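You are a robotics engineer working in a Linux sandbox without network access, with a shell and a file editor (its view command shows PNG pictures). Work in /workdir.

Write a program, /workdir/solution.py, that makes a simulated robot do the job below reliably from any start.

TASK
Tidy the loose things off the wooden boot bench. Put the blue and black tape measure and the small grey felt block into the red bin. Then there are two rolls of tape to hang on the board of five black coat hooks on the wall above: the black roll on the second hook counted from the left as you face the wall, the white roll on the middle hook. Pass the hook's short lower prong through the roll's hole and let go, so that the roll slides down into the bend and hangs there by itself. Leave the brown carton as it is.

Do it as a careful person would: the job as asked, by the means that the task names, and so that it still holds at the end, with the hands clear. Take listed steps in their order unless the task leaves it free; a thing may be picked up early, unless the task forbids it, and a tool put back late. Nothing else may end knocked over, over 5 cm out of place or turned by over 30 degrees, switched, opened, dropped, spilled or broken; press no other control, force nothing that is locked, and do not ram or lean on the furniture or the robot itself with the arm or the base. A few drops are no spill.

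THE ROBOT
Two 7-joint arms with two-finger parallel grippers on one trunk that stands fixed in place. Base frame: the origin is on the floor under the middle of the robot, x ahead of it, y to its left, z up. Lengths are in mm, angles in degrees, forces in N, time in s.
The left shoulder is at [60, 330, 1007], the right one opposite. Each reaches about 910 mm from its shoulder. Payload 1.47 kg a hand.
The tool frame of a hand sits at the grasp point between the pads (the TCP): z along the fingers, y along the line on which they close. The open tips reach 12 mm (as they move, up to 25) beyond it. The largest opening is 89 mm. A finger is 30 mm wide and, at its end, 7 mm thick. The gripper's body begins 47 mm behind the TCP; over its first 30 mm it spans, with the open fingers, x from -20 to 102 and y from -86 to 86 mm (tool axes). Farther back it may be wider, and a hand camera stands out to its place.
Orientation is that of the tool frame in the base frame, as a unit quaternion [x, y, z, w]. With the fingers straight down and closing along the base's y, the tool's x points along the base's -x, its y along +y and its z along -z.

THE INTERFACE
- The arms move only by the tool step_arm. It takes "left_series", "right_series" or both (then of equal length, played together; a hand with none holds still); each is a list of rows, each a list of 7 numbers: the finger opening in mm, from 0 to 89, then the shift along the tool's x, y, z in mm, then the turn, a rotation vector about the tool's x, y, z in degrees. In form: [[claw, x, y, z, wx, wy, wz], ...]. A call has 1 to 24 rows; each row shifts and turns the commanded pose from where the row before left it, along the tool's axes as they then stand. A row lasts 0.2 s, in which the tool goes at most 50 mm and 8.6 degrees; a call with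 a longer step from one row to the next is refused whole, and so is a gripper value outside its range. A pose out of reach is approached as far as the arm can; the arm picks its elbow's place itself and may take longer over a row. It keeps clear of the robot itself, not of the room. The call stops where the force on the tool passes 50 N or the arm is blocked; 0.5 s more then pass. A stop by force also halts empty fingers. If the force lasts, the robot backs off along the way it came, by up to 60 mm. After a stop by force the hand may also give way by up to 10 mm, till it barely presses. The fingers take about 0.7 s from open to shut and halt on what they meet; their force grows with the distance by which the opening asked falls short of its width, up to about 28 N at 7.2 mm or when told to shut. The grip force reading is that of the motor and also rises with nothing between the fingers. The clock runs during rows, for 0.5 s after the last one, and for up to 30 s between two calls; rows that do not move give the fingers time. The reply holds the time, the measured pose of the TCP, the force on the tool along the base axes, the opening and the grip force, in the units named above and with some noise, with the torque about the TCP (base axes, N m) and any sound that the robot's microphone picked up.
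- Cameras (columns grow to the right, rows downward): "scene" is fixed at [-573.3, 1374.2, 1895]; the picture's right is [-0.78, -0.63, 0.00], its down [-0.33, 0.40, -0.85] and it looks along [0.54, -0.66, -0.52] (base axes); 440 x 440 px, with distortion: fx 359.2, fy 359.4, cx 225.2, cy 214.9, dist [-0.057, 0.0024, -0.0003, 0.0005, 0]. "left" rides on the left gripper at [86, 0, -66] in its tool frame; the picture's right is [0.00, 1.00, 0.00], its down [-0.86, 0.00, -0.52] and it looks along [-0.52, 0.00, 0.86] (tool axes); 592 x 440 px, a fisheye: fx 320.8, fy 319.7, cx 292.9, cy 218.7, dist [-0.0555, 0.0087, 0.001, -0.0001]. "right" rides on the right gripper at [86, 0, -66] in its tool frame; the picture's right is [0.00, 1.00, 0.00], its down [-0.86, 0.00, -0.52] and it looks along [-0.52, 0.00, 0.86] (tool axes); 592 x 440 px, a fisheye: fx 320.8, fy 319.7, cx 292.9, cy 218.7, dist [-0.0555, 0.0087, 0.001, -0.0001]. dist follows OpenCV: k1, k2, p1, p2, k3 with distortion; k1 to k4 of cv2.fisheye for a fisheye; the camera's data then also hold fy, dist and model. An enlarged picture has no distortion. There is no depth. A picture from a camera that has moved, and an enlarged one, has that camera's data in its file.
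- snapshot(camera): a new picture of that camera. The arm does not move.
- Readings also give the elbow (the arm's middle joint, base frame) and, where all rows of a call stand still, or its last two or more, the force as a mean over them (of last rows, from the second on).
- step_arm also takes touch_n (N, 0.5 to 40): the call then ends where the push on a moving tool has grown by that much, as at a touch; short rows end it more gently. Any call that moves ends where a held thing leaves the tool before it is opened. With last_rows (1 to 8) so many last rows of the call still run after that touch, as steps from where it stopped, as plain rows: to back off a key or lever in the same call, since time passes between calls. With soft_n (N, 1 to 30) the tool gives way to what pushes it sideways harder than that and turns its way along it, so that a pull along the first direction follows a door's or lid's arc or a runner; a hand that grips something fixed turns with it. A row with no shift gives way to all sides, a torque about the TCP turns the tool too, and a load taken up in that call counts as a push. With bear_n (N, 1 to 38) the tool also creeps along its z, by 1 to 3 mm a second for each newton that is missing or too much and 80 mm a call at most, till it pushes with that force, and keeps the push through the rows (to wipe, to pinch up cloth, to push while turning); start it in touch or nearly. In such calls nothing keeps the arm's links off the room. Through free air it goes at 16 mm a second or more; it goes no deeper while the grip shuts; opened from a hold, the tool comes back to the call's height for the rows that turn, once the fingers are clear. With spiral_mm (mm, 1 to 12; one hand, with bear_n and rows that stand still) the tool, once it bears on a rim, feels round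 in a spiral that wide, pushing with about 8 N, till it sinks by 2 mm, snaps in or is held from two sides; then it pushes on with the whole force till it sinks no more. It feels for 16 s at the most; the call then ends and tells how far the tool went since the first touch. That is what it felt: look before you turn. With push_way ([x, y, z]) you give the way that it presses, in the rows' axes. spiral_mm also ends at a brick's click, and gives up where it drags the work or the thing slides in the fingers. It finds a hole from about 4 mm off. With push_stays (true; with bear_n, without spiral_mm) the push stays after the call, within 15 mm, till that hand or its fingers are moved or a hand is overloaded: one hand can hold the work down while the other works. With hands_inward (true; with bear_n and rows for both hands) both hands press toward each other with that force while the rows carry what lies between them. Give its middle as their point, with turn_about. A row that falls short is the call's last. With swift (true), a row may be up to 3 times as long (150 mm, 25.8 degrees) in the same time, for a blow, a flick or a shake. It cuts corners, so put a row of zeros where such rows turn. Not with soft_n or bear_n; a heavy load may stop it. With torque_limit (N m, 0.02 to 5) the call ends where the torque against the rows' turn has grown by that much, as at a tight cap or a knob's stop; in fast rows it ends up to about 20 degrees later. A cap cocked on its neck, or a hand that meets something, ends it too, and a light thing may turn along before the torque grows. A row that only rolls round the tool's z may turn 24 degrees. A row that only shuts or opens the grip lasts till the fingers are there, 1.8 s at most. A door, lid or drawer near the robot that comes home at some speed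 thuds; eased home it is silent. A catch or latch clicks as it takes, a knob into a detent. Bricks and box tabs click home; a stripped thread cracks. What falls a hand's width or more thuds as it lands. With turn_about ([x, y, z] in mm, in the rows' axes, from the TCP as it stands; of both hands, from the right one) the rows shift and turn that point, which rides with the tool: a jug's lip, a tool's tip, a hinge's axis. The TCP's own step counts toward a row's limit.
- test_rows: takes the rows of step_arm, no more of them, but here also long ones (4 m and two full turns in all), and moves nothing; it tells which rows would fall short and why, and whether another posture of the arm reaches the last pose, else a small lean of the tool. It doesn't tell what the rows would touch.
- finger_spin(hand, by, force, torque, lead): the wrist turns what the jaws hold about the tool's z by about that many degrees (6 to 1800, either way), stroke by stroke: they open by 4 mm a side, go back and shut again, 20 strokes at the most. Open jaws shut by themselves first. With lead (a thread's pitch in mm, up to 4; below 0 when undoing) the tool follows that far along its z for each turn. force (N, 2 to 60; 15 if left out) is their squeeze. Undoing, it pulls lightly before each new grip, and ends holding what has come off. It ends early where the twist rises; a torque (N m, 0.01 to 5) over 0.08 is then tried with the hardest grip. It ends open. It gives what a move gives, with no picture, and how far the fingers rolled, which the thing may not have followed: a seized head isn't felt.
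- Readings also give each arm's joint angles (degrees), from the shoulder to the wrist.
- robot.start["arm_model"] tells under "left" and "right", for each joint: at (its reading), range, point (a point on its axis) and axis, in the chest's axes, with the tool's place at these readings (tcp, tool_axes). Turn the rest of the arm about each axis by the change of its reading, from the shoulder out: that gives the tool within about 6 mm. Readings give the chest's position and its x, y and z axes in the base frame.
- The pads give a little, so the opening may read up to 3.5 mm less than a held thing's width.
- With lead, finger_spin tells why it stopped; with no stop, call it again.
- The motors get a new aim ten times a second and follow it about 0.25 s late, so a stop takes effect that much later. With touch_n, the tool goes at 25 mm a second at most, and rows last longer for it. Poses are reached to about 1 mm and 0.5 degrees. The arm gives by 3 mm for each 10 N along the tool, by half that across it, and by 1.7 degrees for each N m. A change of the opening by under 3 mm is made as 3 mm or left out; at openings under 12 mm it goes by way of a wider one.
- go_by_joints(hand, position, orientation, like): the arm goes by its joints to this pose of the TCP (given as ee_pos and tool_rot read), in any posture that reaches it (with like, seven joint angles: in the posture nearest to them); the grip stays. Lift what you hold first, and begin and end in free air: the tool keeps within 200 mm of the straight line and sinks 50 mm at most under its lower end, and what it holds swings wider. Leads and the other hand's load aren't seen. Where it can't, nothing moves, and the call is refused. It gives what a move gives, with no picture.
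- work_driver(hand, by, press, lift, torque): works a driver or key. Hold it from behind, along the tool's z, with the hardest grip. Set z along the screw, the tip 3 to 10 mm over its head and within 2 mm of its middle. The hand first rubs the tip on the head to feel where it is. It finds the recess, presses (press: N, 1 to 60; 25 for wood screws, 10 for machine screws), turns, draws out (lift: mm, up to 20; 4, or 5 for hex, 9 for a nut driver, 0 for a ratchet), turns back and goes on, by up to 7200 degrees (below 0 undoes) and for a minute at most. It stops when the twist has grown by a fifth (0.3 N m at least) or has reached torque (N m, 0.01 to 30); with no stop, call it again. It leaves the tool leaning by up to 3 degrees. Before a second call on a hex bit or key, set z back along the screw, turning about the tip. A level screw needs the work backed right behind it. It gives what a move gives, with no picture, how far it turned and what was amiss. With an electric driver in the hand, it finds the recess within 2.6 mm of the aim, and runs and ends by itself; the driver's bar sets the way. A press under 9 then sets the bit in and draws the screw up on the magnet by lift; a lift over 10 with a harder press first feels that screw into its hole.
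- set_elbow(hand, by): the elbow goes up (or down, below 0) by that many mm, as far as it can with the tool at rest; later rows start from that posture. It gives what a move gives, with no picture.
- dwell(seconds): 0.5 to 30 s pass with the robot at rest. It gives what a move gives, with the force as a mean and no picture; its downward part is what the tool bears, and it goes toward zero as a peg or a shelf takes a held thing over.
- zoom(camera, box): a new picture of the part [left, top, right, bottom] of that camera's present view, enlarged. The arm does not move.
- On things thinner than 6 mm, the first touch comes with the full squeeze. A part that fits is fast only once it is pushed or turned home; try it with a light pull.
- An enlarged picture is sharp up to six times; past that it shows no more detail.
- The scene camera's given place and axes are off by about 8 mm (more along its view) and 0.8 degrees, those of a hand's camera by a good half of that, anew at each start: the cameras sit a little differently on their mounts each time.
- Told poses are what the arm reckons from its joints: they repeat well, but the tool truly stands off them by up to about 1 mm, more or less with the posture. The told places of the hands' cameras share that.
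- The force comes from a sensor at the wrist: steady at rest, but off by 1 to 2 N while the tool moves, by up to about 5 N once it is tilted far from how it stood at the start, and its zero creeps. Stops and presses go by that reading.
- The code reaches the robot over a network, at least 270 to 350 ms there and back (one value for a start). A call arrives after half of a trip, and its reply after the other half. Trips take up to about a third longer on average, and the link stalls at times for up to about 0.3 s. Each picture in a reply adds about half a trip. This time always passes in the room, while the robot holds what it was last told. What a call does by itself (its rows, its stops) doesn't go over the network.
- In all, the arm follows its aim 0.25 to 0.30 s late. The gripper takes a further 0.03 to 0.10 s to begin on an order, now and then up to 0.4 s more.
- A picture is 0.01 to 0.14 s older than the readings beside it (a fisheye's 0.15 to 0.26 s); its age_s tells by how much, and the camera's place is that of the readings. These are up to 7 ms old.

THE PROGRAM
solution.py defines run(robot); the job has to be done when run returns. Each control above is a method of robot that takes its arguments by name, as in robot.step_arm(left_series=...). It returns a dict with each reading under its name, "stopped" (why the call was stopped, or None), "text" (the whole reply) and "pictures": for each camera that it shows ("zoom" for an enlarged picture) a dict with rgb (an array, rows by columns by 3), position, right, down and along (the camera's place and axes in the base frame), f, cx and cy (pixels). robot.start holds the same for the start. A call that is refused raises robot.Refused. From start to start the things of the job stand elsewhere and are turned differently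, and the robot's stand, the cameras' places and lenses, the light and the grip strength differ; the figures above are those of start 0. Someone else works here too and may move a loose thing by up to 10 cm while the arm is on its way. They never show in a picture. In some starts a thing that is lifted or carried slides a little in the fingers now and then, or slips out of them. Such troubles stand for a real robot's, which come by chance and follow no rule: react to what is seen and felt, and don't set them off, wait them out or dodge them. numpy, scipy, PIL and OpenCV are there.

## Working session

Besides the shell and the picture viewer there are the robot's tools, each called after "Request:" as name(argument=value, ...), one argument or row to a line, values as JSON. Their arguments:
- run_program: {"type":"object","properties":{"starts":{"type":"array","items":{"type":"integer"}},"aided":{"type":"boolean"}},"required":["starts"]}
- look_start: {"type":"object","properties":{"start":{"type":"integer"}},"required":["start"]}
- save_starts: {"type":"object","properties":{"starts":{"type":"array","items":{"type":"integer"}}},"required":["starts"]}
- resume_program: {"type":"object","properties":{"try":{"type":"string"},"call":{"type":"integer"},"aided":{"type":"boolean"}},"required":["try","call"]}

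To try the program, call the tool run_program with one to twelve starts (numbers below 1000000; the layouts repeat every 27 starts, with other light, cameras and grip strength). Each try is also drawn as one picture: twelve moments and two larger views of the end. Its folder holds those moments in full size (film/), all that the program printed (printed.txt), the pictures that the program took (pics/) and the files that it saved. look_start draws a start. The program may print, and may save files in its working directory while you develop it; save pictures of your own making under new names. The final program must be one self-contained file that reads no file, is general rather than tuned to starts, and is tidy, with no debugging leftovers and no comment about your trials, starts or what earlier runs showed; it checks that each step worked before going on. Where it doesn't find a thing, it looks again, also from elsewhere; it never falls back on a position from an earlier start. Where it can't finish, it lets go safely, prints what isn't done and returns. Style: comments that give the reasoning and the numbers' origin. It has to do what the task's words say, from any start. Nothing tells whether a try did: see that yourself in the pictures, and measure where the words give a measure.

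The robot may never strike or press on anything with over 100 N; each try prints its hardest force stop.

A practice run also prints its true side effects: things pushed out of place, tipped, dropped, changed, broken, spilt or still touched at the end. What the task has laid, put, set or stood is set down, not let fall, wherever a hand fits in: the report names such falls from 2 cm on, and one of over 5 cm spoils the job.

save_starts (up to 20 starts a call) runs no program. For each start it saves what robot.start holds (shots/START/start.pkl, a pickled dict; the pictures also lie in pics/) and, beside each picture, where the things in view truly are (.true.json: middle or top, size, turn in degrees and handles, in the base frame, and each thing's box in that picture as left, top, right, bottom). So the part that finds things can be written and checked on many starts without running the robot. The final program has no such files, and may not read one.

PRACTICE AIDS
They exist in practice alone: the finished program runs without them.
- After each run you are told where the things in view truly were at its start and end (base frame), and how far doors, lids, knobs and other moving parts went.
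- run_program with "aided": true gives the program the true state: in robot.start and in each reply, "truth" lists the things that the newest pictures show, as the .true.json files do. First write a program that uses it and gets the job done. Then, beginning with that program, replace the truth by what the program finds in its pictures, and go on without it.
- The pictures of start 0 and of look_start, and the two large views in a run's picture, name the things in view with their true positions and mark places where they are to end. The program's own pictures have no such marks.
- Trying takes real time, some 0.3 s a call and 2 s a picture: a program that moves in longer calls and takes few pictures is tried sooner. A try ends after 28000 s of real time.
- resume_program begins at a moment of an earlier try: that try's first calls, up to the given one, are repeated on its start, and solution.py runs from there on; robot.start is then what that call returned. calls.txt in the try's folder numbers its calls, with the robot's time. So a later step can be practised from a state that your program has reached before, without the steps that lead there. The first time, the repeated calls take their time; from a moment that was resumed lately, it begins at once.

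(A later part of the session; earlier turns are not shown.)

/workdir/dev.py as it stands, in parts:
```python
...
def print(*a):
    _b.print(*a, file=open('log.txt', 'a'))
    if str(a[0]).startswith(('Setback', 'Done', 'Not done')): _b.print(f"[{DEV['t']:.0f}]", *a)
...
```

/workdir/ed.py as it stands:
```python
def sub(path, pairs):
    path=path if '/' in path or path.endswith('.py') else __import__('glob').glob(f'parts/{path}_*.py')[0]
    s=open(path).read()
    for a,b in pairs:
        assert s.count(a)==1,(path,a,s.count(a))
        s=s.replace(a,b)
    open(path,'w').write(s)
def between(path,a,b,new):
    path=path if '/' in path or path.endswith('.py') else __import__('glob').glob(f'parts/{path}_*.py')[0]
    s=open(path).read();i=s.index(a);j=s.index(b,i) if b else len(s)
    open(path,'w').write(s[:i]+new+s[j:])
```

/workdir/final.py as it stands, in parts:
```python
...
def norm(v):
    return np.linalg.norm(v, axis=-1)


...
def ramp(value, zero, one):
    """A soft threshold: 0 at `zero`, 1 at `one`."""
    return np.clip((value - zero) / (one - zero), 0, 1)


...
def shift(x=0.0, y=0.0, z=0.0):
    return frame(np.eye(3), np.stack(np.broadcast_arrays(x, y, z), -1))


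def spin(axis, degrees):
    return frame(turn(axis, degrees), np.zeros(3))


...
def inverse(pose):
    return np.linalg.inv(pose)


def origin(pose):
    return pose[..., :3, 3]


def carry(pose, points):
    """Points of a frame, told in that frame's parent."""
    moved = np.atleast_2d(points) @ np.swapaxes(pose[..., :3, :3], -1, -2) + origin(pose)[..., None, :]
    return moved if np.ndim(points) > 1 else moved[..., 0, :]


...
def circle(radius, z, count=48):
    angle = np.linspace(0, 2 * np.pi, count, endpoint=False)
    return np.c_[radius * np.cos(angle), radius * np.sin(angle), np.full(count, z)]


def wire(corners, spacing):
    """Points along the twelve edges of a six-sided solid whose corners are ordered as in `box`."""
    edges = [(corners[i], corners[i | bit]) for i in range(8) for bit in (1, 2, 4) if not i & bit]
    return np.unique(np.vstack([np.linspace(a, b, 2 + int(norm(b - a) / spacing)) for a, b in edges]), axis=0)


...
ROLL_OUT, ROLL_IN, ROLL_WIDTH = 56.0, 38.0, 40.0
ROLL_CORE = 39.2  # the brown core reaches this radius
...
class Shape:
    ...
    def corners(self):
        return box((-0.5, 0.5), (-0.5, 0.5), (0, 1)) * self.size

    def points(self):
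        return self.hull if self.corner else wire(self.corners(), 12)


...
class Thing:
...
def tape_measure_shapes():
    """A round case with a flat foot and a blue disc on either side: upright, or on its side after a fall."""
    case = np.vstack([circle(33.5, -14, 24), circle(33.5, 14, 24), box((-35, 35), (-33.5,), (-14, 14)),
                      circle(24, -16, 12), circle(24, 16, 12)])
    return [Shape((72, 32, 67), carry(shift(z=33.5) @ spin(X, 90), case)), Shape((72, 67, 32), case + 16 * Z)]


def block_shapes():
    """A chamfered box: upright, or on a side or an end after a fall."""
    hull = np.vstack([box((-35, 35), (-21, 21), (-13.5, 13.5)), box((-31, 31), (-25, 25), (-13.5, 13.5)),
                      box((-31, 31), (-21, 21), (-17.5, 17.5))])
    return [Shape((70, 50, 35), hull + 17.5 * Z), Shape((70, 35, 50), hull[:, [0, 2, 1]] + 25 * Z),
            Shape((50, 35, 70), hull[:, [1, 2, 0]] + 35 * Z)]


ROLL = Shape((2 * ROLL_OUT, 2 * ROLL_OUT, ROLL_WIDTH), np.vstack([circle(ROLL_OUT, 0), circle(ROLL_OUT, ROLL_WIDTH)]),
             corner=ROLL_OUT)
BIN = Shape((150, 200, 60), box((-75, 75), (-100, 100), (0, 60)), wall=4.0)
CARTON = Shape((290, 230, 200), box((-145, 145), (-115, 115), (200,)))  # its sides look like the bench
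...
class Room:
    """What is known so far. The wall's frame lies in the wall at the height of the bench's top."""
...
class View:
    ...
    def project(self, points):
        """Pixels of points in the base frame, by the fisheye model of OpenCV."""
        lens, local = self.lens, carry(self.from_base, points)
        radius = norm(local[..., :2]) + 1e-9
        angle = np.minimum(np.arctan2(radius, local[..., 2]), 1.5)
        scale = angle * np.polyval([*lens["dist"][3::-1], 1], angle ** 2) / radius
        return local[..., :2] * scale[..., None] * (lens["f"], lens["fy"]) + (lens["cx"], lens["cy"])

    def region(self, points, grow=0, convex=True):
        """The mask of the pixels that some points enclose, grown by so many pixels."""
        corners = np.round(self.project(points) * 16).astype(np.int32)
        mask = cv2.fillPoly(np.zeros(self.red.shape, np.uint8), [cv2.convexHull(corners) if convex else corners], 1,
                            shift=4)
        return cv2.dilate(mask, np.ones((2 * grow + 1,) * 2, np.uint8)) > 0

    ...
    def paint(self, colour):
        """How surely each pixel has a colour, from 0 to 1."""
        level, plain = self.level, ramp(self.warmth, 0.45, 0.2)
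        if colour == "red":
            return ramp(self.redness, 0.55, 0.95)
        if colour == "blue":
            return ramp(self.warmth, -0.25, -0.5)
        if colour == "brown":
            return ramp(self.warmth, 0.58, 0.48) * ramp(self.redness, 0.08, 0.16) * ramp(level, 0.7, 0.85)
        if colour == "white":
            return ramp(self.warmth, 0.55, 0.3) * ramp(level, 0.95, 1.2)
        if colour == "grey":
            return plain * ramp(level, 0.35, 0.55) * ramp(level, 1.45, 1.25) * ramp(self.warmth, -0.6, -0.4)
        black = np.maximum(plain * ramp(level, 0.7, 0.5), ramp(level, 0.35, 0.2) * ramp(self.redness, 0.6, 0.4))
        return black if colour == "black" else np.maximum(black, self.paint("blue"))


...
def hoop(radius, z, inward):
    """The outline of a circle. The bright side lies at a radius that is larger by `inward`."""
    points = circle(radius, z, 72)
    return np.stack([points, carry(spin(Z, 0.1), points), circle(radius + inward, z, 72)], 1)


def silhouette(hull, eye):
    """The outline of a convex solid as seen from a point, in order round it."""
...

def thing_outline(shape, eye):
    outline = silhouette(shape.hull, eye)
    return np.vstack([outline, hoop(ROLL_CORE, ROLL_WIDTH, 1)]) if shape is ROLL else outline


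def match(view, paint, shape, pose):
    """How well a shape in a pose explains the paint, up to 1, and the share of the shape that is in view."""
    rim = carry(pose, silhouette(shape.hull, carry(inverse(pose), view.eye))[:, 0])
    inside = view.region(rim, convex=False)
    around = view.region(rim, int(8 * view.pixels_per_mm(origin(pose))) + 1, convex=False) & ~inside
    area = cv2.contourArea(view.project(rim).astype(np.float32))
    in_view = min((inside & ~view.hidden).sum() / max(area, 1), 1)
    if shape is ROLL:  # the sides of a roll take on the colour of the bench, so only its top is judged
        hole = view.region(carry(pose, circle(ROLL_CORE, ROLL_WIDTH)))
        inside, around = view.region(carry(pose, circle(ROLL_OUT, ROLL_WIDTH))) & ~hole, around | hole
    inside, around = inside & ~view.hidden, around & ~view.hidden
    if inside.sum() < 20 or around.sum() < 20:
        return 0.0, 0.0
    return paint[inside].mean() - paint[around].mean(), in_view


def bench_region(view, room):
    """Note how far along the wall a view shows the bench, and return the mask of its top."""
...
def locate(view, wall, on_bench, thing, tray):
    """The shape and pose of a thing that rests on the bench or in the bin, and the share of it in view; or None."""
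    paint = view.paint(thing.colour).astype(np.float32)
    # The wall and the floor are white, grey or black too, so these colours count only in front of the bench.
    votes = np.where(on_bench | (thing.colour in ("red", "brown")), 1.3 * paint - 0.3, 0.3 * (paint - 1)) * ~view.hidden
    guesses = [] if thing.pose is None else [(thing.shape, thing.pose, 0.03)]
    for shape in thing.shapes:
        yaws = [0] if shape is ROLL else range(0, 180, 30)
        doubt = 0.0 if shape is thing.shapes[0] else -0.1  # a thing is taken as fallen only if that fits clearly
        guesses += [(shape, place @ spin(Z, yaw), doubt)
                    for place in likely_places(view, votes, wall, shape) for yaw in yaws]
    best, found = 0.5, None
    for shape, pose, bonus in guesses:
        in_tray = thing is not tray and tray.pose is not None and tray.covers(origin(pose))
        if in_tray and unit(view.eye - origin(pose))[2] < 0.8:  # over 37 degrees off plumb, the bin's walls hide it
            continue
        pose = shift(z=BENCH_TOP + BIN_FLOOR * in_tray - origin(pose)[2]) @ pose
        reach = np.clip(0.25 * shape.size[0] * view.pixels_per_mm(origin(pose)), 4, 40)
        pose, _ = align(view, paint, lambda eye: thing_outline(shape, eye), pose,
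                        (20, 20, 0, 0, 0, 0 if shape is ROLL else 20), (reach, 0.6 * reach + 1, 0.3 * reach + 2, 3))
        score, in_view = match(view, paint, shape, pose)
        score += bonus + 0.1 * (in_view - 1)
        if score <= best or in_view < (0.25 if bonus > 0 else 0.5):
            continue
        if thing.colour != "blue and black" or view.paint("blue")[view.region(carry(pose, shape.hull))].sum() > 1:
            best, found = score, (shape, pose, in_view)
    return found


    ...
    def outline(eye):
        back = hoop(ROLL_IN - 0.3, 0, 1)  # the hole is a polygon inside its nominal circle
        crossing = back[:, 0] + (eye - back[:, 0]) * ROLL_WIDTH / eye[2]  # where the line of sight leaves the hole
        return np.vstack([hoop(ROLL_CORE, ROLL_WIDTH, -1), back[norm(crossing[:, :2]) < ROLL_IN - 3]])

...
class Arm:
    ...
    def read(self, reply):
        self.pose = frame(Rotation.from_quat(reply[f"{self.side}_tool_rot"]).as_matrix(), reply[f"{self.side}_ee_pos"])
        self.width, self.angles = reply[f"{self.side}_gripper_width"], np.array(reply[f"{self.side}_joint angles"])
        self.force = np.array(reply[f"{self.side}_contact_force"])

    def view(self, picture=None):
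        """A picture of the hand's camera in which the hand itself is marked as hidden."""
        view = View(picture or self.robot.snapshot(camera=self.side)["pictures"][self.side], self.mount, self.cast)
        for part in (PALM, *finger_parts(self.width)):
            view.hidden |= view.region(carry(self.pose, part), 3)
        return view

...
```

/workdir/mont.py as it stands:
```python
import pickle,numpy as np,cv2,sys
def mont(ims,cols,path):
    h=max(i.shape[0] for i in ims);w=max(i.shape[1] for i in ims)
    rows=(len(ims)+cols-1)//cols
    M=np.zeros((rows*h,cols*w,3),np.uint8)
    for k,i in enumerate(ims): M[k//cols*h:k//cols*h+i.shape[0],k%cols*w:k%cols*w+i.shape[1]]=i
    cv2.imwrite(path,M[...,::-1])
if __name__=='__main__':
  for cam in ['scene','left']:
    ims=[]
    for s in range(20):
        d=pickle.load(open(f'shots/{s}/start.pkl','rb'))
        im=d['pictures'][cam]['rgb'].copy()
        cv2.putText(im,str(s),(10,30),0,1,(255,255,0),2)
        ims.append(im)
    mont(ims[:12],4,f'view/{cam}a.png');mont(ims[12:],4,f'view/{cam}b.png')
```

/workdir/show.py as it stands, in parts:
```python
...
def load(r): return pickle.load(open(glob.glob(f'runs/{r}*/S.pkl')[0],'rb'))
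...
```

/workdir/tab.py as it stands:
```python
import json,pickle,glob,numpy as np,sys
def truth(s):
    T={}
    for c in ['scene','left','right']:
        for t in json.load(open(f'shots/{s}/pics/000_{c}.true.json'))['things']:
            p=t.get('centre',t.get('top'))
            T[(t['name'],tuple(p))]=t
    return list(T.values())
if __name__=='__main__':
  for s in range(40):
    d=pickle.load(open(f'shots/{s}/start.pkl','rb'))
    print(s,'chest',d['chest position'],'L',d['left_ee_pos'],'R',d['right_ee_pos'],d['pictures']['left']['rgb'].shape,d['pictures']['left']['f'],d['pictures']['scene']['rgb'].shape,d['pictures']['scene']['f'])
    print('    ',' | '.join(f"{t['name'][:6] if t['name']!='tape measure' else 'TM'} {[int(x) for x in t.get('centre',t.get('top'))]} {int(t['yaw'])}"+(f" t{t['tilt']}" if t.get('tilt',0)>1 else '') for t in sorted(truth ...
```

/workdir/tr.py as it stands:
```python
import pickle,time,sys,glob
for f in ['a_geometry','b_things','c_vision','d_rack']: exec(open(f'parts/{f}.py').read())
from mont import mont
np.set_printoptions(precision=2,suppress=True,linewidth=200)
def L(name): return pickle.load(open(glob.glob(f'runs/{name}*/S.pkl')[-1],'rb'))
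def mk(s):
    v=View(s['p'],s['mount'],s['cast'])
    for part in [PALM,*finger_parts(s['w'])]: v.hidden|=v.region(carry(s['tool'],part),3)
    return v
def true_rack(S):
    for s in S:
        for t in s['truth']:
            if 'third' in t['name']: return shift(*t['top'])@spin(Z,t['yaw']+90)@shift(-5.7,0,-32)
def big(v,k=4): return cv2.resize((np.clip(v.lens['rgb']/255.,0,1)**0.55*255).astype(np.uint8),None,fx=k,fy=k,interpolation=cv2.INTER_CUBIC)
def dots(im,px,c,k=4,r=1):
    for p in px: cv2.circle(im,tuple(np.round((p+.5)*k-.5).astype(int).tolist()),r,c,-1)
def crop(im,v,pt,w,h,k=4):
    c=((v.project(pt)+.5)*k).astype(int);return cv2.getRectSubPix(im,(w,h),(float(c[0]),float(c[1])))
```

View /workdir/view/a.png

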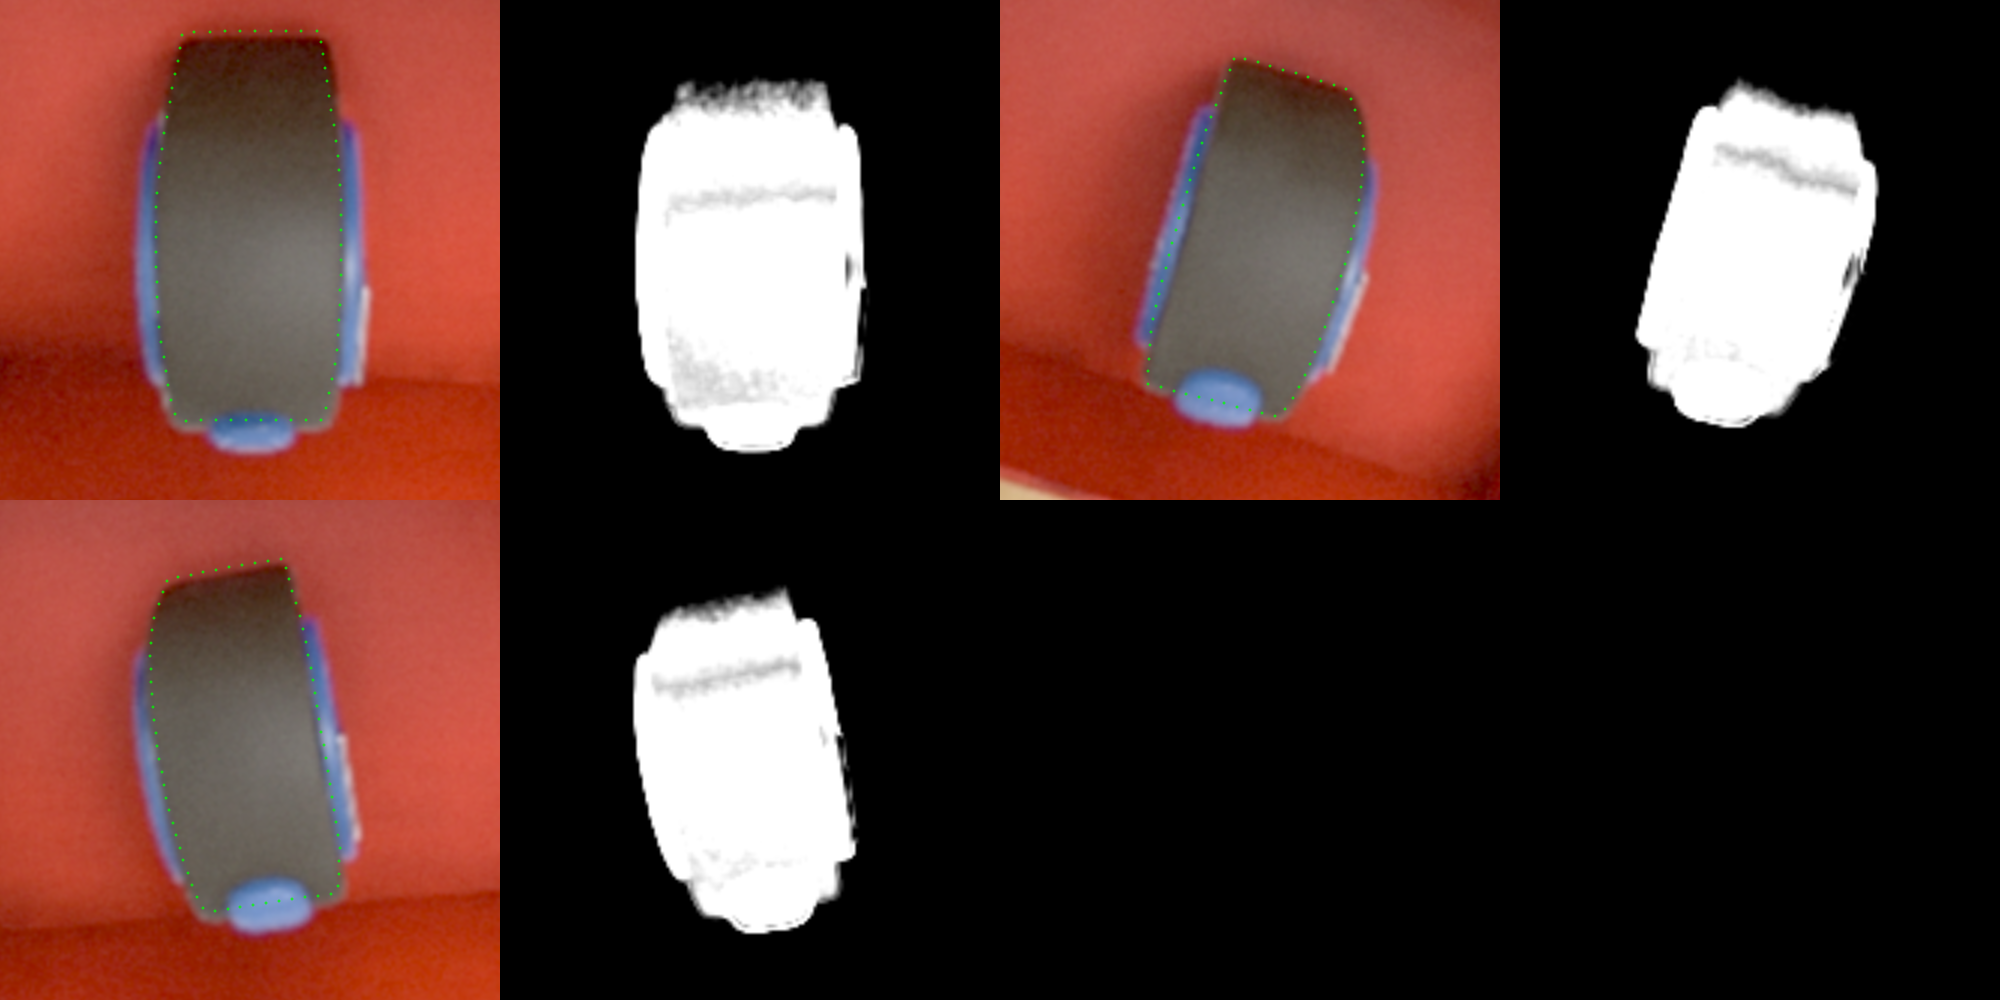

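```bash
cd /workdir; cat > tc.py <<'E'
# close-up accuracy on saved views
exec(open('tr.py').read())
N={'red bin':'parts bin','black roll':'tape roll','white roll':'tape roll','tape measure':'tape measure','felt block':'felt block'}
E={}
for r in sys.argv[1:]:
  for f in sorted(glob.glob(f'runs/{r}*/S.pkl')):
    S=pickle.load(open(f,'rb'));last=[]
    for k,s in enumerate(S):
        if s['wall'] is None or origin(s['tool'])[2]>900 or s['load'] or any(np.allclose(s['tool'],l,atol=4) for l in last): continue
        last.append(s['tool'])
        T=[Thing("red bin","red",[BIN]),Thing("carton","brown",[CARTON]),Thing("black roll","black",[ROLL]),Thing("white roll","white",[ROLL]),Thing("tape measure","blue and black",tape_measure_shapes()),Thing("felt block","grey",block_shapes())]
        room=Room(T,s['wall']);room.strips[:]=0
        v=mk(s)
        try: ob=bench_region(v,room)
        except Setback: continue
        o=''
        for t in T:
            t.pose=s['known'][t.name];t.shape=t.shapes[0]
        for t in T:
            if t.pose is not None and origin(t.pose)[2]>600: continue
            fo=locate(v,s['wall'],ob,t,T[0])
            if fo and (fo[0] is ROLL or fo[0] is CARTON): v.hidden|=v.region(carry(fo[1],fo[0].points()))
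            if t.name=='carton': continue
            if not fo:
                if t.pose is not None and norm(origin(t.pose)[:2]-origin(s['tool'])[:2])<70: o+=f' MISSED {t.name}'
                continue
            sh,p,iv=fo
            if norm(origin(p)-v.eye)>330: continue
            c=[x for x in s['truth'] if x['name']==N[t.name]]
            if not c: o+=f' GHOST {t.name}';continue
            tt=min(c,key=lambda x:norm(np.array(x['centre'])-origin(p)));e=origin(p)[:2]-tt['centre'][:2]
            dy=0 if sh is ROLL else (np.degrees(np.arctan2(p[1,0],p[0,0]))-tt['yaw']+90)%180-90
            if tt['tilt']>10: dy=0
            E.setdefault(t.name,[]).append((norm(e),abs(dy)))
            if norm(e)>4 or abs(dy)>5 or (sh is not t.shapes[0])!=(tt['tilt']>10): o+=f" {t.name}{'' if sh is t.shapes[0] else '(fallen)'} {e} {dy:.0f} iv{iv:.2f}"
        if o: print(f.split('/')[1],k,o)
for n,e in E.items(): print(n,len(e),np.median(e,0),np.max(e,0))
E
python tc.py 014 016; python - <<'E'
from ed import *
sub('b',[("circle(24, -16, 12), circle(24, 16, 12)","circle(30, -16, 24), circle(30, 16, 24)")])
sub('c',[("ramp(level, 0.95, 1.2)","ramp(level, 0.55, 0.8)  # also in the hand's shadow"),
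("ramp(level, 0.35, 0.2) * ramp(self.redness, 0.6, 0.4))","ramp(level * np.exp(self.redness), 0.45, 0.28))")])
E
echo; python tc.py 014 016
```

```text
014_start0 4  tape measure [3.29 5.51] 1 iv1.00
014_start2 4  red bin [-18.72   5.18] 1 iv0.79 tape measure [ 5.38 -0.88] -1 iv1.00
014_start2 7  red bin [-8.68  1.83] -1 iv0.94
014_start3 6  red bin [ 5.09 -5.81] -1 iv0.97
014_start3 7  MISSED felt block
014_start3 19  MISSED felt block
014_start3 26  MISSED felt block
014_start3 40  MISSED felt block
014_start3 61  MISSED felt block
014_start3 68  MISSED felt block
014_start3 113  red bin [-3.72 -1.66] 0 iv0.75 MISSED felt block
016_start0 5  tape measure [2.66 5.57] -2 iv1.00
016_start0 12  felt block [  3.81 -15.99] 0 iv1.00
016_start0 15  MISSED felt block
016_start11 5  tape measure [5.23 1.54] -17 iv1.00
016_start11 9  red bin [-22.04  -4.22] 1 iv0.69
016_start12 9  red bin [-10.27  16.91] 1 iv0.79 tape measure [ 2.13 -4.92] 6 iv1.00
016_start16 2  tape measure [3.37 2.81] 4 iv1.00
016_start16 41  MISSED white roll felt block [-6.34 -0.75] 0 iv0.43
016_start16 59  MISSED white roll
016_start22 13  tape measure [ 7.76 -4.77] 16 iv1.00
016_start22 14  red bin [7.5  6.86] -1 iv0.98 tape measure [ 4.18 -3.33] -10 iv1.00
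016_start22 17  tape measure [ 3.79 -5.27] 11 iv1.00
016_start3 5  tape measure [2.32 4.82] -15 iv1.00
016_start3 14  tape measure [-0.81  4.76] -5 iv1.00
tape measure 32 [1.94 1.03] [ 9.11 17.05]
felt block 32 [1.37 0.45] [16.44  2.96]
red bin 27 [1.7 0.6] [22.44  1.44]
black roll 12 [1.71 0.  ] [2.35 0.  ]
white roll 30 [1.45 0.  ] [3.78 0.  ]

014_start2 4  red bin [-18.72   5.18] 1 iv0.79
014_start2 7  red bin [-8.68  1.83] -1 iv0.94
014_start3 6  red bin [ 5.09 -5.81] -1 iv0.97 tape measure [-3.67 -2.04] 2 iv1.00
014_start3 7  MISSED felt block
014_start3 19  MISSED felt block
014_start3 26  MISSED felt block
014_start3 40  MISSED felt block
014_start3 61  MISSED felt block
014_start3 68  MISSED felt block
014_start3 113  red bin [-3.72 -1.66] 0 iv0.75 MISSED felt block
016_start0 12  felt block [  3.81 -15.99] 0 iv1.00
016_start0 15  tape measure [24.97  6.79] 78 iv1.00 MISSED felt block
016_start11 9  red bin [-22.04  -4.22] 1 iv0.69
016_start11 11  white roll [ 0.86 -3.95] 0 iv1.00
016_start12 9  red bin [-10.27  16.91] 1 iv0.79
016_start12 15  white roll [ 3.3  -2.69] 0 iv1.00
016_start16 2  tape measure [5.63 0.89] -0 iv1.00
016_start16 41  felt block [-6.34 -0.75] 0 iv0.43
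016_start22 14  red bin [7.5  6.86] -1 iv0.98
016_start22 63  tape measure [2.43 3.87] -2 iv1.00
016_start3 5  tape measure [  4.31 -31.05] -90 iv1.00
tape measure 29 [1.27 1.39] [31.34 89.89]
felt block 32 [1.37 0.45] [16.44  2.96]
red bin 27 [1.7 0.6] [22.44  1.44]
black roll 12 [1.71 0.  ] [2.39 0.  ]
white roll 32 [1.94 0.  ] [4.26 0.  ]
```

```bash
cd /workdir; cat > t8.py <<'E'
exec(open('tr.py').read())
ims=[]
for r,k,col in (('016_start0',15,'blue and black'),('016_start3',5,'blue and black'),('016_start11',9,'red'),('014_start2',4,'red'),('016_start0',12,'grey'),('014_start3',7,'grey')):
    s=L(r)[k];v=mk(s);im=big(v,1)
    t=[t for t in s['truth'] if t['name']=='parts bin']
    if t: t=t[0];dots(im,v.project(carry(shift(*t['centre'][:2],460)@spin(Z,t['yaw']),wire(BIN.corners(),10))),(0,255,0),1)
    ims+=[im,np.dstack([(v.paint(col)*255).astype(np.uint8)]*3)]
mont(ims,4,'view/a.png')
E
python t8.py
```

```text
(no output)
```

View /workdir/view/a.png

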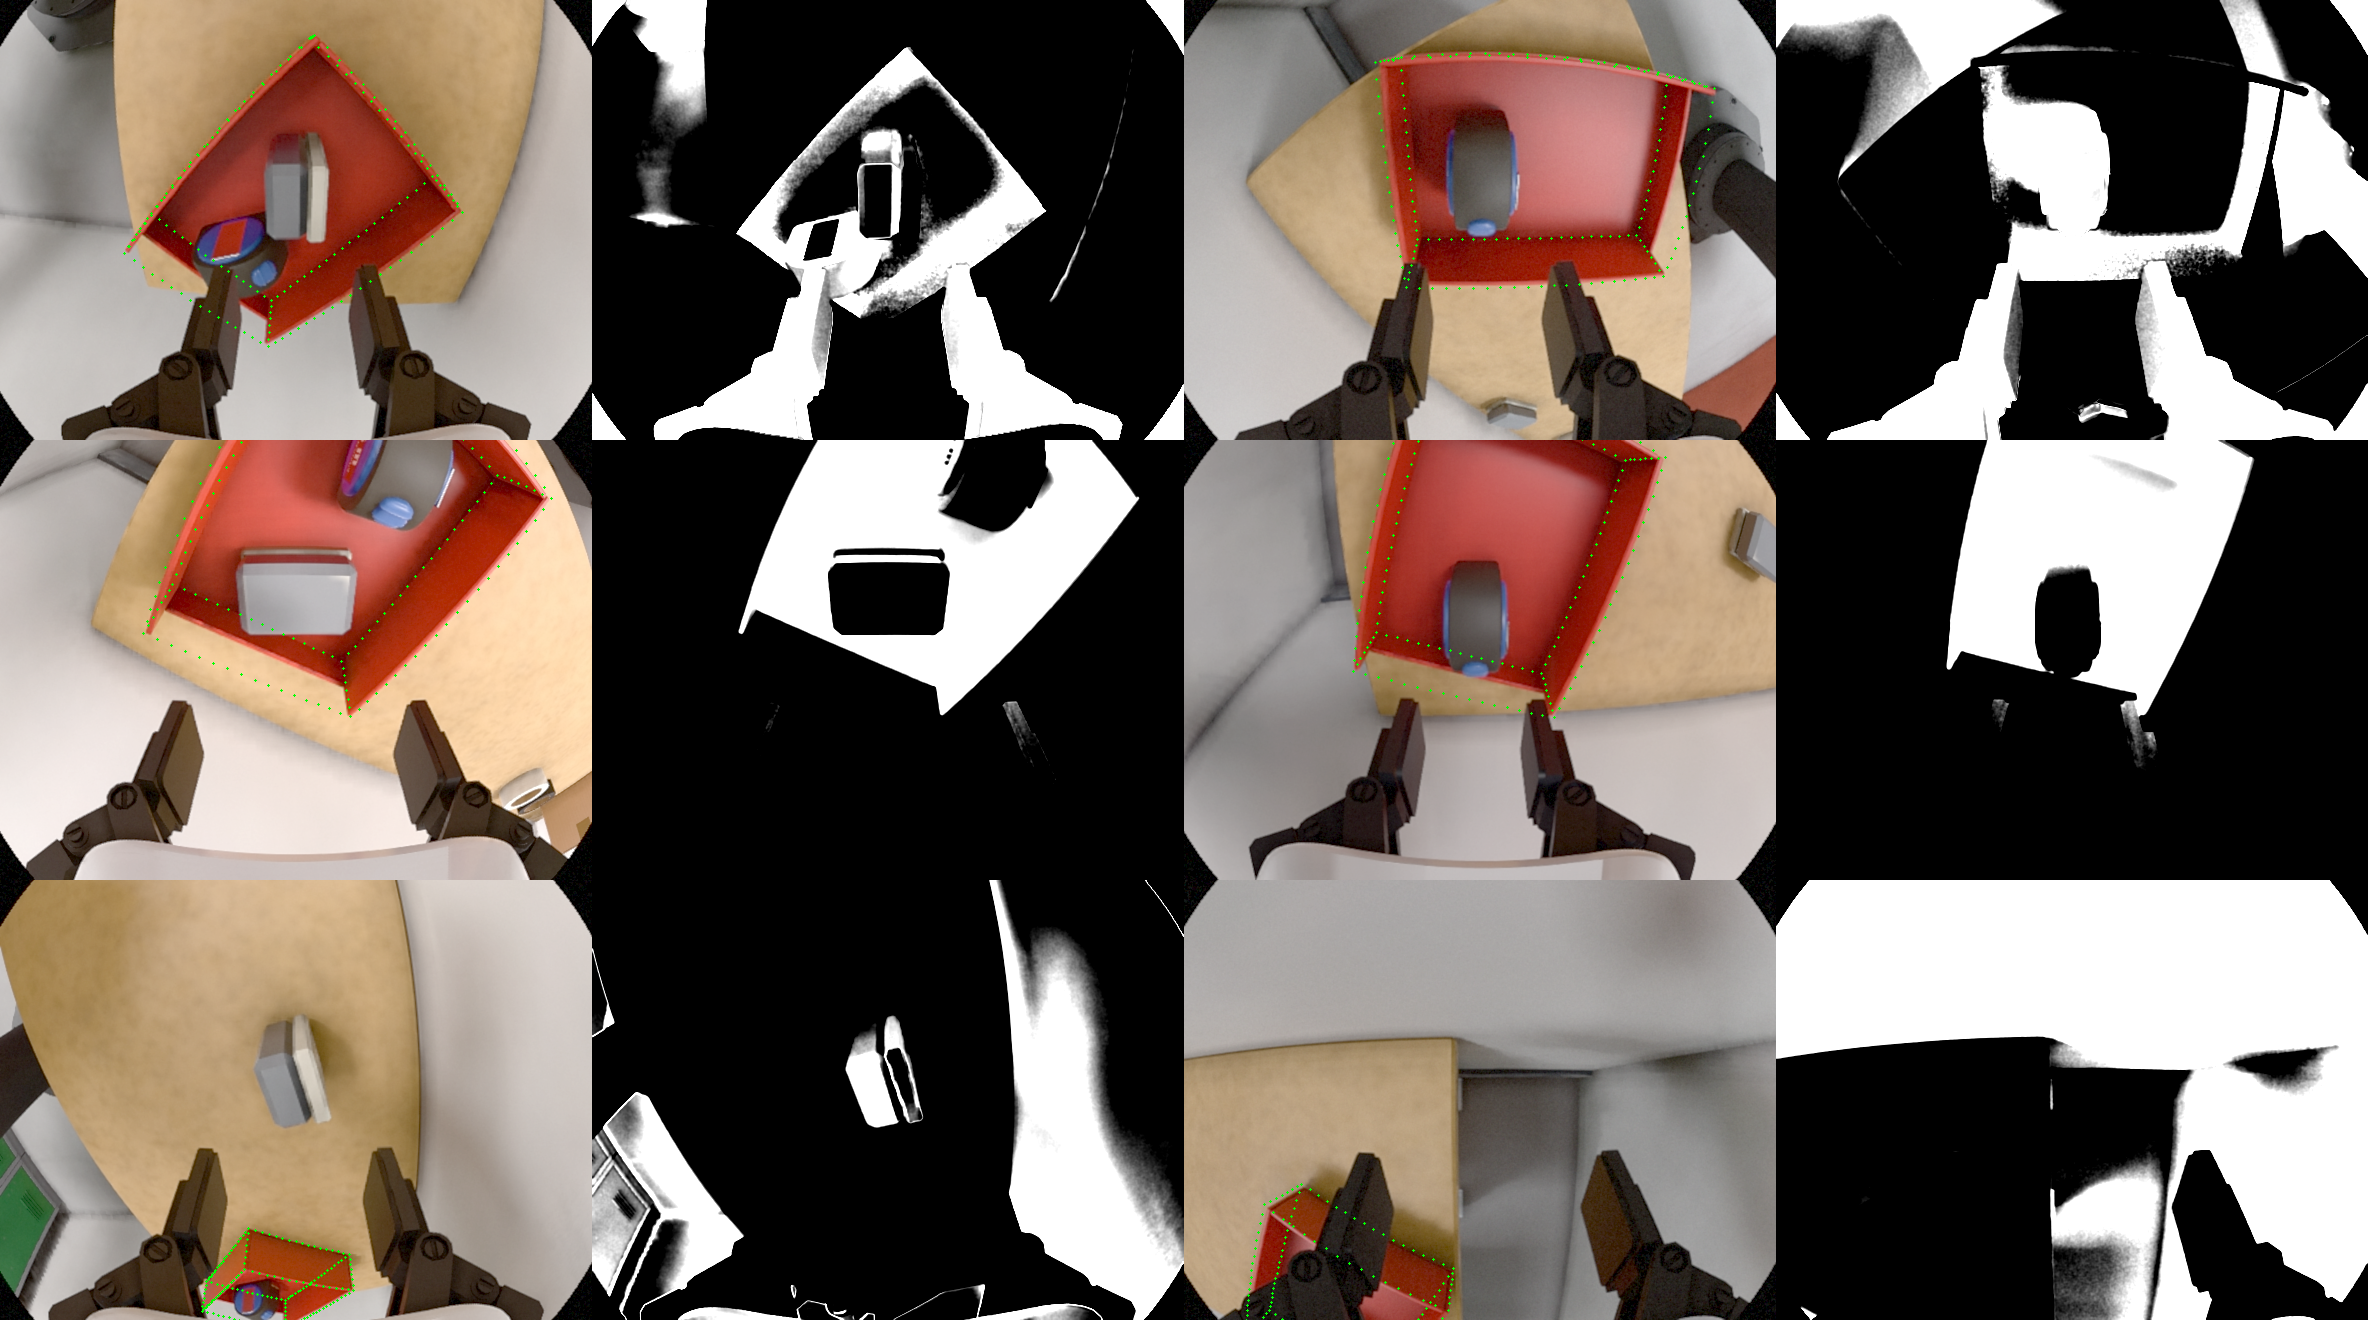

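```bash
cd /workdir; python - <<'E'
from ed import *
sub('c',[("        black = np.maximum(plain * ramp(level, 0.7, 0.5), ramp(level * np.exp(self.redness), 0.45, 0.28))\n",
"        # The darker a black surface is, the more it takes on the tint of the bench or the bin.\n        tinted = ramp(level, 0.35, 0.2) * ramp(self.redness + 3 * np.minimum(level, 0.2), 1.2, 1.0)\n        black = np.maximum(plain * ramp(level, 0.7, 0.5), tinted)\n"),
(" * ramp(level, 1.45, 1.25) * ramp(self.warmth, -0.6, -0.4)"," * ramp(self.warmth, -0.6, -0.4)"),
("""    outline = silhouette(shape.hull, eye)
    return np.vstack([outline, hoop(ROLL_CORE, ROLL_WIDTH, 1)]) if shape is ROLL else outline
""","""    outline = silhouette(shape.hull, eye)
    if shape is BIN:  # one of its ends is lower
        outline[(outline[:, 0, 1] < -99) & (outline[:, 0, 2] > 59) & (np.abs(outline[:, 0, 0]) < 72)] -= LOW * Z
    return np.vstack([outline, hoop(ROLL_CORE, ROLL_WIDTH, 1)]) if shape is ROLL else outline
"""),
("rim = carry(pose, silhouette(shape.hull, carry(inverse(pose), view.eye))[:, 0])","rim = carry(pose, thing_outline(shape, carry(inverse(pose), view.eye))[:72, 0])"),
("def thing_outline","LOW = 24\ndef thing_outline"),
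])
E
cat > t8.py <<'E'
exec(open('tr.py').read())
ims=[]
for r,k,col in (('016_start0',15,'grey'),('016_start3',5,'blue and black'),('016_start11',9,'red'),('014_start2',4,'red'),('016_start0',12,'grey'),('016_start22',15,'blue and black')):
    s=L(r)[k];v=mk(s);im=big(v,1)
    t=[t for t in s['truth'] if t['name']=='parts bin']
    if t: t=t[0];P=shift(*t['centre'][:2],460)@spin(Z,t['yaw']);dots(im,v.project(carry(P,thing_outline(BIN,carry(inverse(P),v.eye))[:,0])),(0,255,0),1)
    ims+=[im,np.dstack([(v.paint(col)*255).astype(np.uint8)]*3)]
mont(ims,4,'view/a.png')
E
python t8.py
```

```text
(no output)
```

View /workdir/view/a.png

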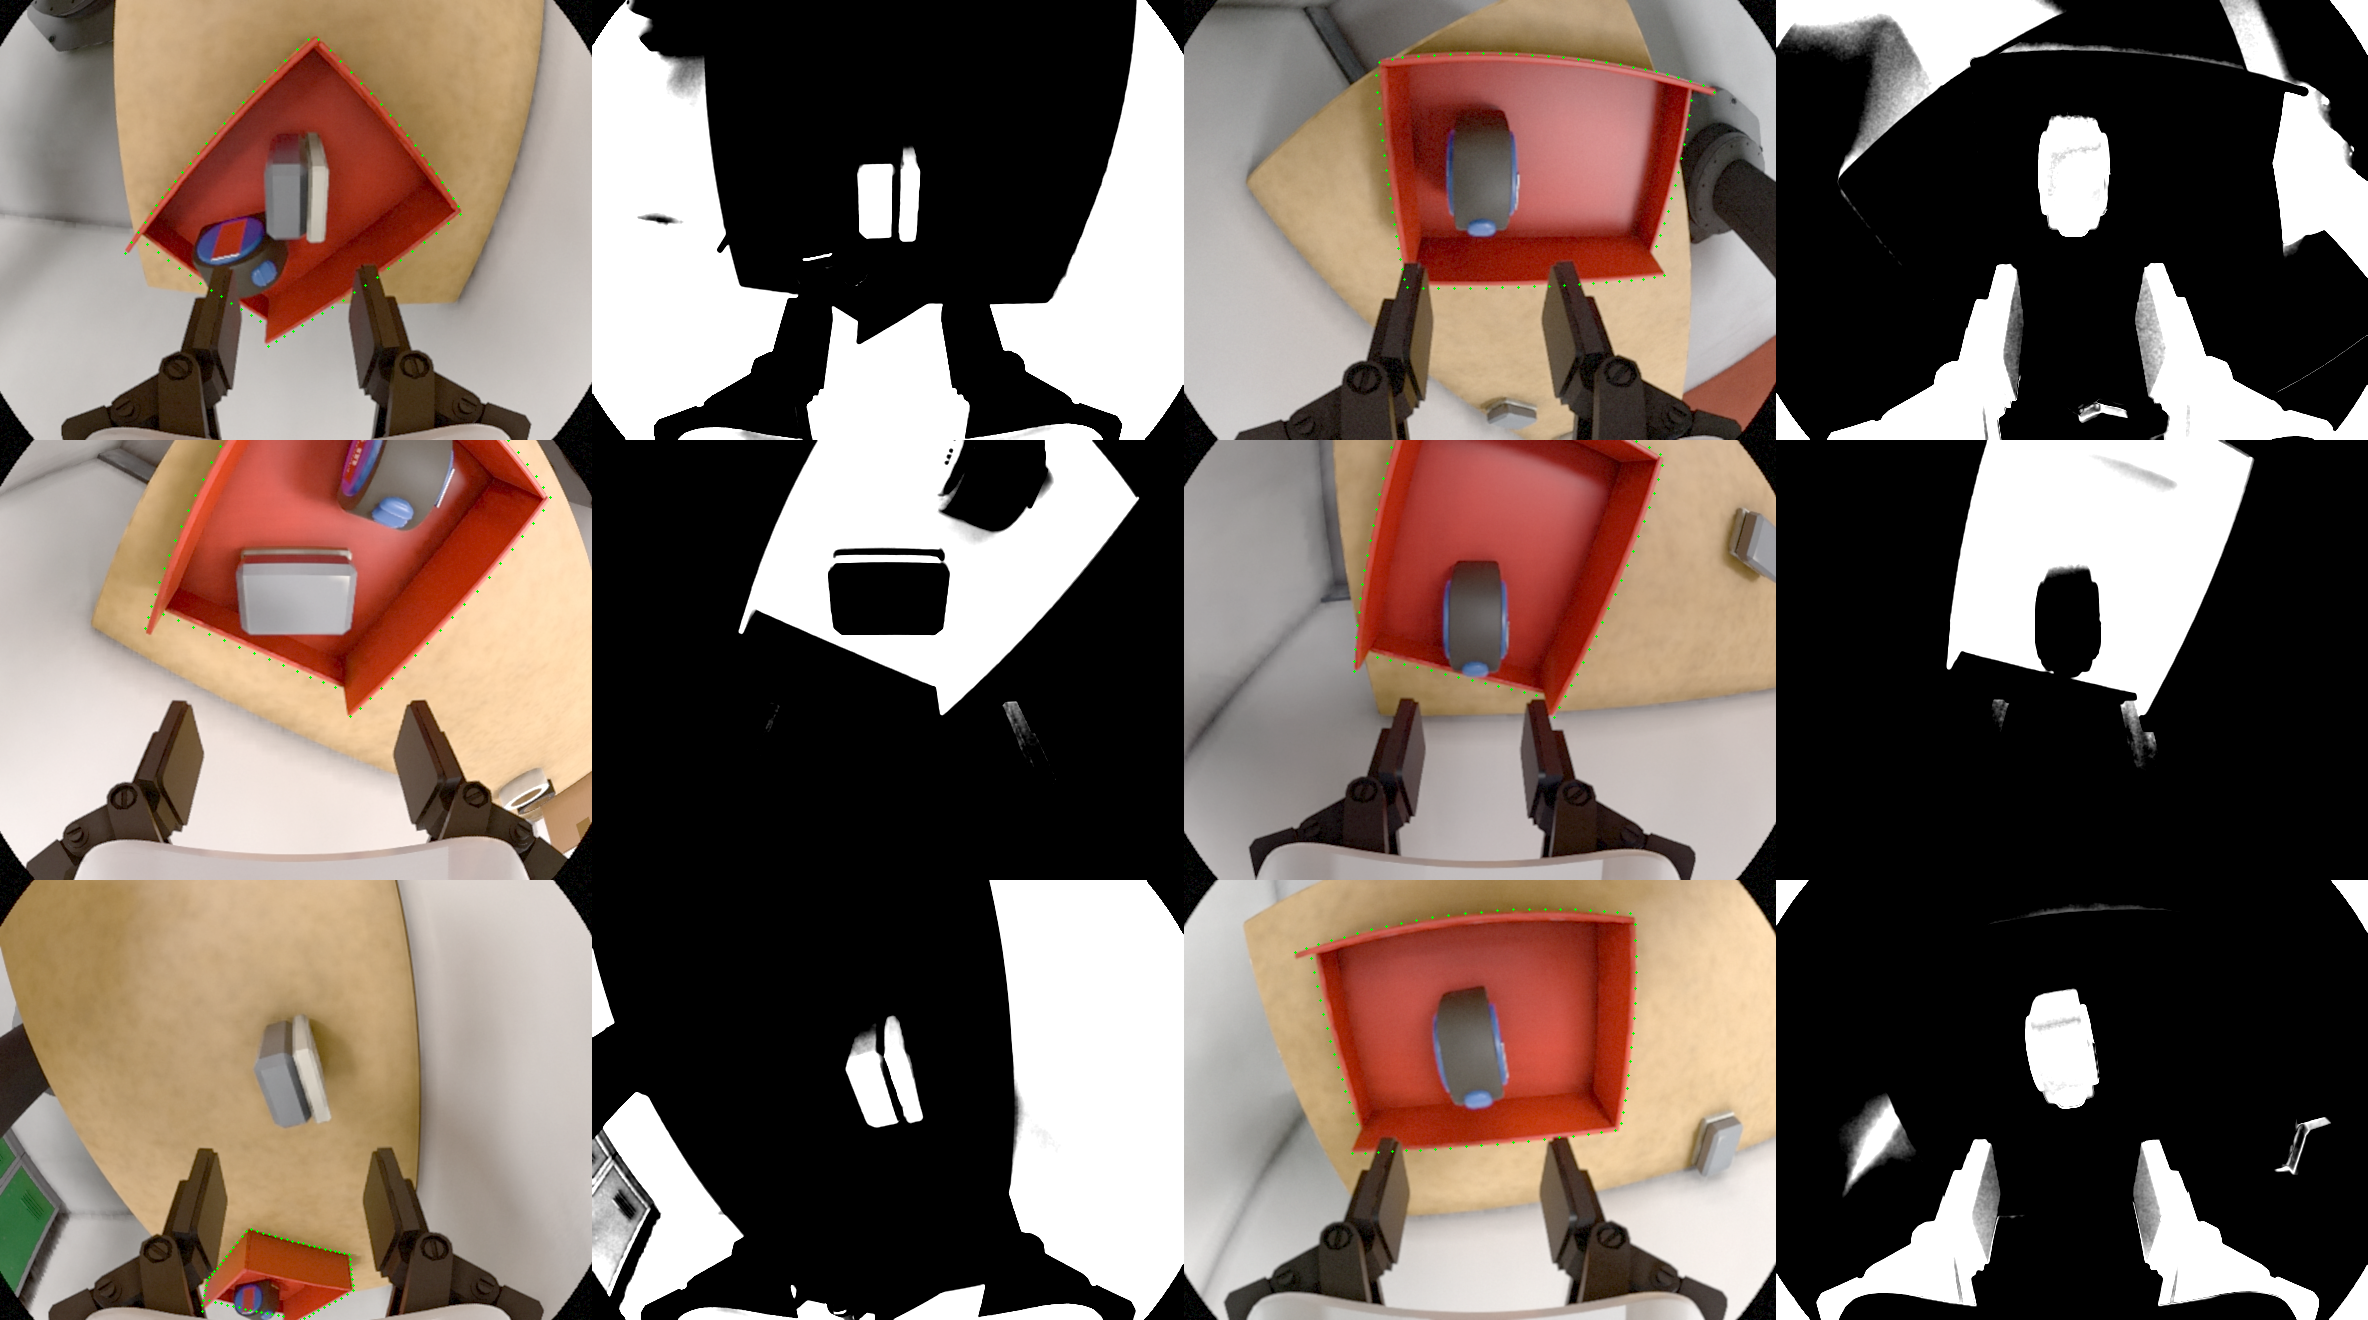

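```bash
cd /workdir; python - <<'E'
from ed import *
sub('c',[("LOW = 24\n",""),("-= LOW * Z","-= 24 * Z"),("# one of its ends is lower","# one of its ends is 24 mm lower"),
("""            return plain * ramp(level, 0.35, 0.55) * ramp(self.warmth, -0.6, -0.4)""",
"""            grey = plain * ramp(level, 0.35, 0.55) * ramp(self.warmth, -0.6, -0.4)
            return cv2.morphologyEx(grey, cv2.MORPH_CLOSE, np.ones((9, 9), np.uint8))  # bridges the block's groove"""),
("""    for shape in thing.shapes:
        yaws = [0] if shape is ROLL else range(0, 180, 30)
""","""    if guesses and thing is tray:  # from afar, its two ends can't be told apart
        guesses.append((BIN, thing.pose @ spin(Z, 180), 0.02))
    for shape in thing.shapes:
        yaws = [0] if shape is ROLL else range(0, 360 if shape is BIN else 180, 30)
""")])
E
python tc.py 014 016; grep -n "fallen" runs/016_start{0,3}/log.txt | cut -c1-200; python tv.py 0 40 | tail -22
```

```text
014_start0 7  tape measure [ 4.33 17.38] 22 iv1.00
014_start3 7  MISSED felt block
014_start3 19  MISSED felt block
014_start3 26  MISSED felt block
014_start3 40  MISSED felt block
014_start3 61  MISSED felt block
014_start3 68  MISSED felt block
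014_start3 113  red bin [-3.71 -1.67] 0 iv0.76 MISSED felt block
016_start0 12  felt block [  4.25 -16.16] 0 iv1.00
016_start0 15  felt block [ 18.37 -10.45] 0 iv1.00
016_start11 11  white roll [ 0.86 -3.95] 0 iv1.00
016_start12 15  white roll [ 3.3  -2.69] 0 iv1.00
016_start16 2  tape measure [5.67 0.69] -1 iv1.00
016_start16 41  felt block [-6.36 -0.76] 0 iv0.43
016_start22 17  tape measure [ 1.28 -2.29] 7 iv1.00
016_start3 5  tape measure [0.86 4.55] 1 iv1.00
tape measure 33 [1.91 0.43] [17.91 22.37]
felt block 33 [1.37 0.43] [21.14  2.9 ]
red bin 27 [1.72 0.57] [4.07 1.96]
black roll 12 [1.71 0.  ] [2.36 0.  ]
white roll 32 [1.94 0.  ] [4.26 0.  ]
runs/016_start0/log.txt:34:[269s c428] look#12 wall 703.5 45.1  felt block(fallen):[-0.3  0.1]/89
runs/016_start0/log.txt:42:[304s c450] look#15 wall 703.1 45.0  red bin:[-0.2  0.4]/-0 tape measure:[2.7 5.6]/-2 felt block(fallen):[-1.3  0.9]/53
24 wall 9.6 0.14 | bin:7/1 black:6 white:9 tm:7/0 block:6/-0 carton:[-80. 397.] | bin:5/0 black:7 white:5 tm:5/1 block:16/-88 carton:- | 2.2
25 wall -4.9 -0.03 | bin:5/1 black:9 white:4 tm:10/-9 block:6/1 carton:[-91. 398.] | bin:6/0 black:4 white:5 tm:4/4 block:4/1 carton:- | 1.7
26 wall -1.6 0.15 | bin:1/-2 black:2 white:3 tm:3/4 block:1/0 carton:- | bin:1/-0 black:4 white:3 tm:3/-0 block:3/2 carton:[-84. 398.] | 2.0
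27 wall 3.5 -0.03 | bin:2/-0 black:2 white:6 tm:3/-3 block:3/1 carton:- | bin:5/-0 black:- white:2 tm:4/11 block:5/7 carton:- | 2.0
28 wall 3.1 -0.11 | bin:5/0 black:2 white:6 tm:6/-9 block:4/-0 carton:[-82. 397.] | bin:4/-0 black:6 white:3 tm:4/1 block:2/-1 carton:[-76. 393.] | 1.9
29 wall 2.1 -0.24 | bin:2/-1 black:1 white:3 tm:2/-9 block:3/1 carton:- | bin:7/-0 black:10 white:13 tm:9/3 block:8/-2 carton:- | 1.7
30 wall 5.5 0.15 | bin:8/-1 black:4 white:5 tm:7/3 block:7/1 carton:[-84. 401.] | bin:7/-1 black:9 white:11 tm:10/-1 block:10/0 carton:- | 2.0
31 wall 2.0 0.02 | bin:3/-0 black:1 white:2 tm:3/1 block:1/-0 carton:- | bin:2/0 black:6 white:10 tm:4/0 block:12/1 carton:- | 1.9
32 wall 7.6 0.02 | bin:3/1 black:4 white:1 tm:3/-0 block:6/-5 carton:[-86. 400.] | bin:7/-0 black:5 white:7 tm:6/3 block:10/-3 carton:[-105.  370.] | 1.9
33 wall -4.5 -0.04 | bin:4/1 black:8 white:5 tm:6/3 block:6/-1 carton:[-89. 395.] | bin:3/-0 black:3 white:8 tm:2/-1 block:11/-2 carton:- | 2.0
34 wall 6.4 0.02 | bin:7/1 black:3 white:6 tm:7/1 block:4/-1 carton:[-83. 398.] | bin:3/-0 black:5 white:4 tm:3/4 block:1/-1 carton:- | 1.9
35 wall 0.2 0.16 | bin:1/1 black:4 white:1 tm:3/-2 block:2/1 carton:[-87. 398.] | bin:4/0 black:9 white:10 tm:7/-6 block:8/-6 carton:- | 2.1
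36 wall 8.5 0.11 | bin:8/2 black:3 white:6 tm:3/8 block:3/2 carton:[-84. 395.] | bin:8/0 black:5 white:6 tm:4/5 block:19/2 carton:- | 1.9
37 wall 3.5 0.14 | bin:7/1 black:4 white:6 tm:5/0 block:5/-1 carton:[-84. 393.] | bin:5/0 black:4 white:7 tm:2/1 block:4/-2 carton:- | 1.7
38 wall -1.6 0.43 | bin:5/1 black:3 white:1 tm:1/-2 block:1/-4 carton:[-91. 398.] | bin:8/-0 black:8 white:8 tm:8/-1 block:6/1 carton:[-71. 391.] | 2.2
39 wall 2.5 -0.09 | bin:3/0 black:4 white:1 tm:2/-4 block:3/-2 carton:- | bin:3/0 black:- white:3 tm:2/1 block:11/82 carton:- | 2.1
wall [2.27 0.01] [3.85 0.13]
bin 79 [ 1.64 -1.26  0.03] [4.06 2.63 0.6 ]
black 75 [-0.3  -1.25  0.  ] [4.19 2.66 0.  ]
white 80 [1.31 0.93 0.  ] [3.78 3.23 0.  ]
tm 80 [ 1.64 -0.52  0.43] [3.12 3.57 4.21]
block 80 [ 0.99  0.57 -0.32] [4.09 2.8  1.93]
```

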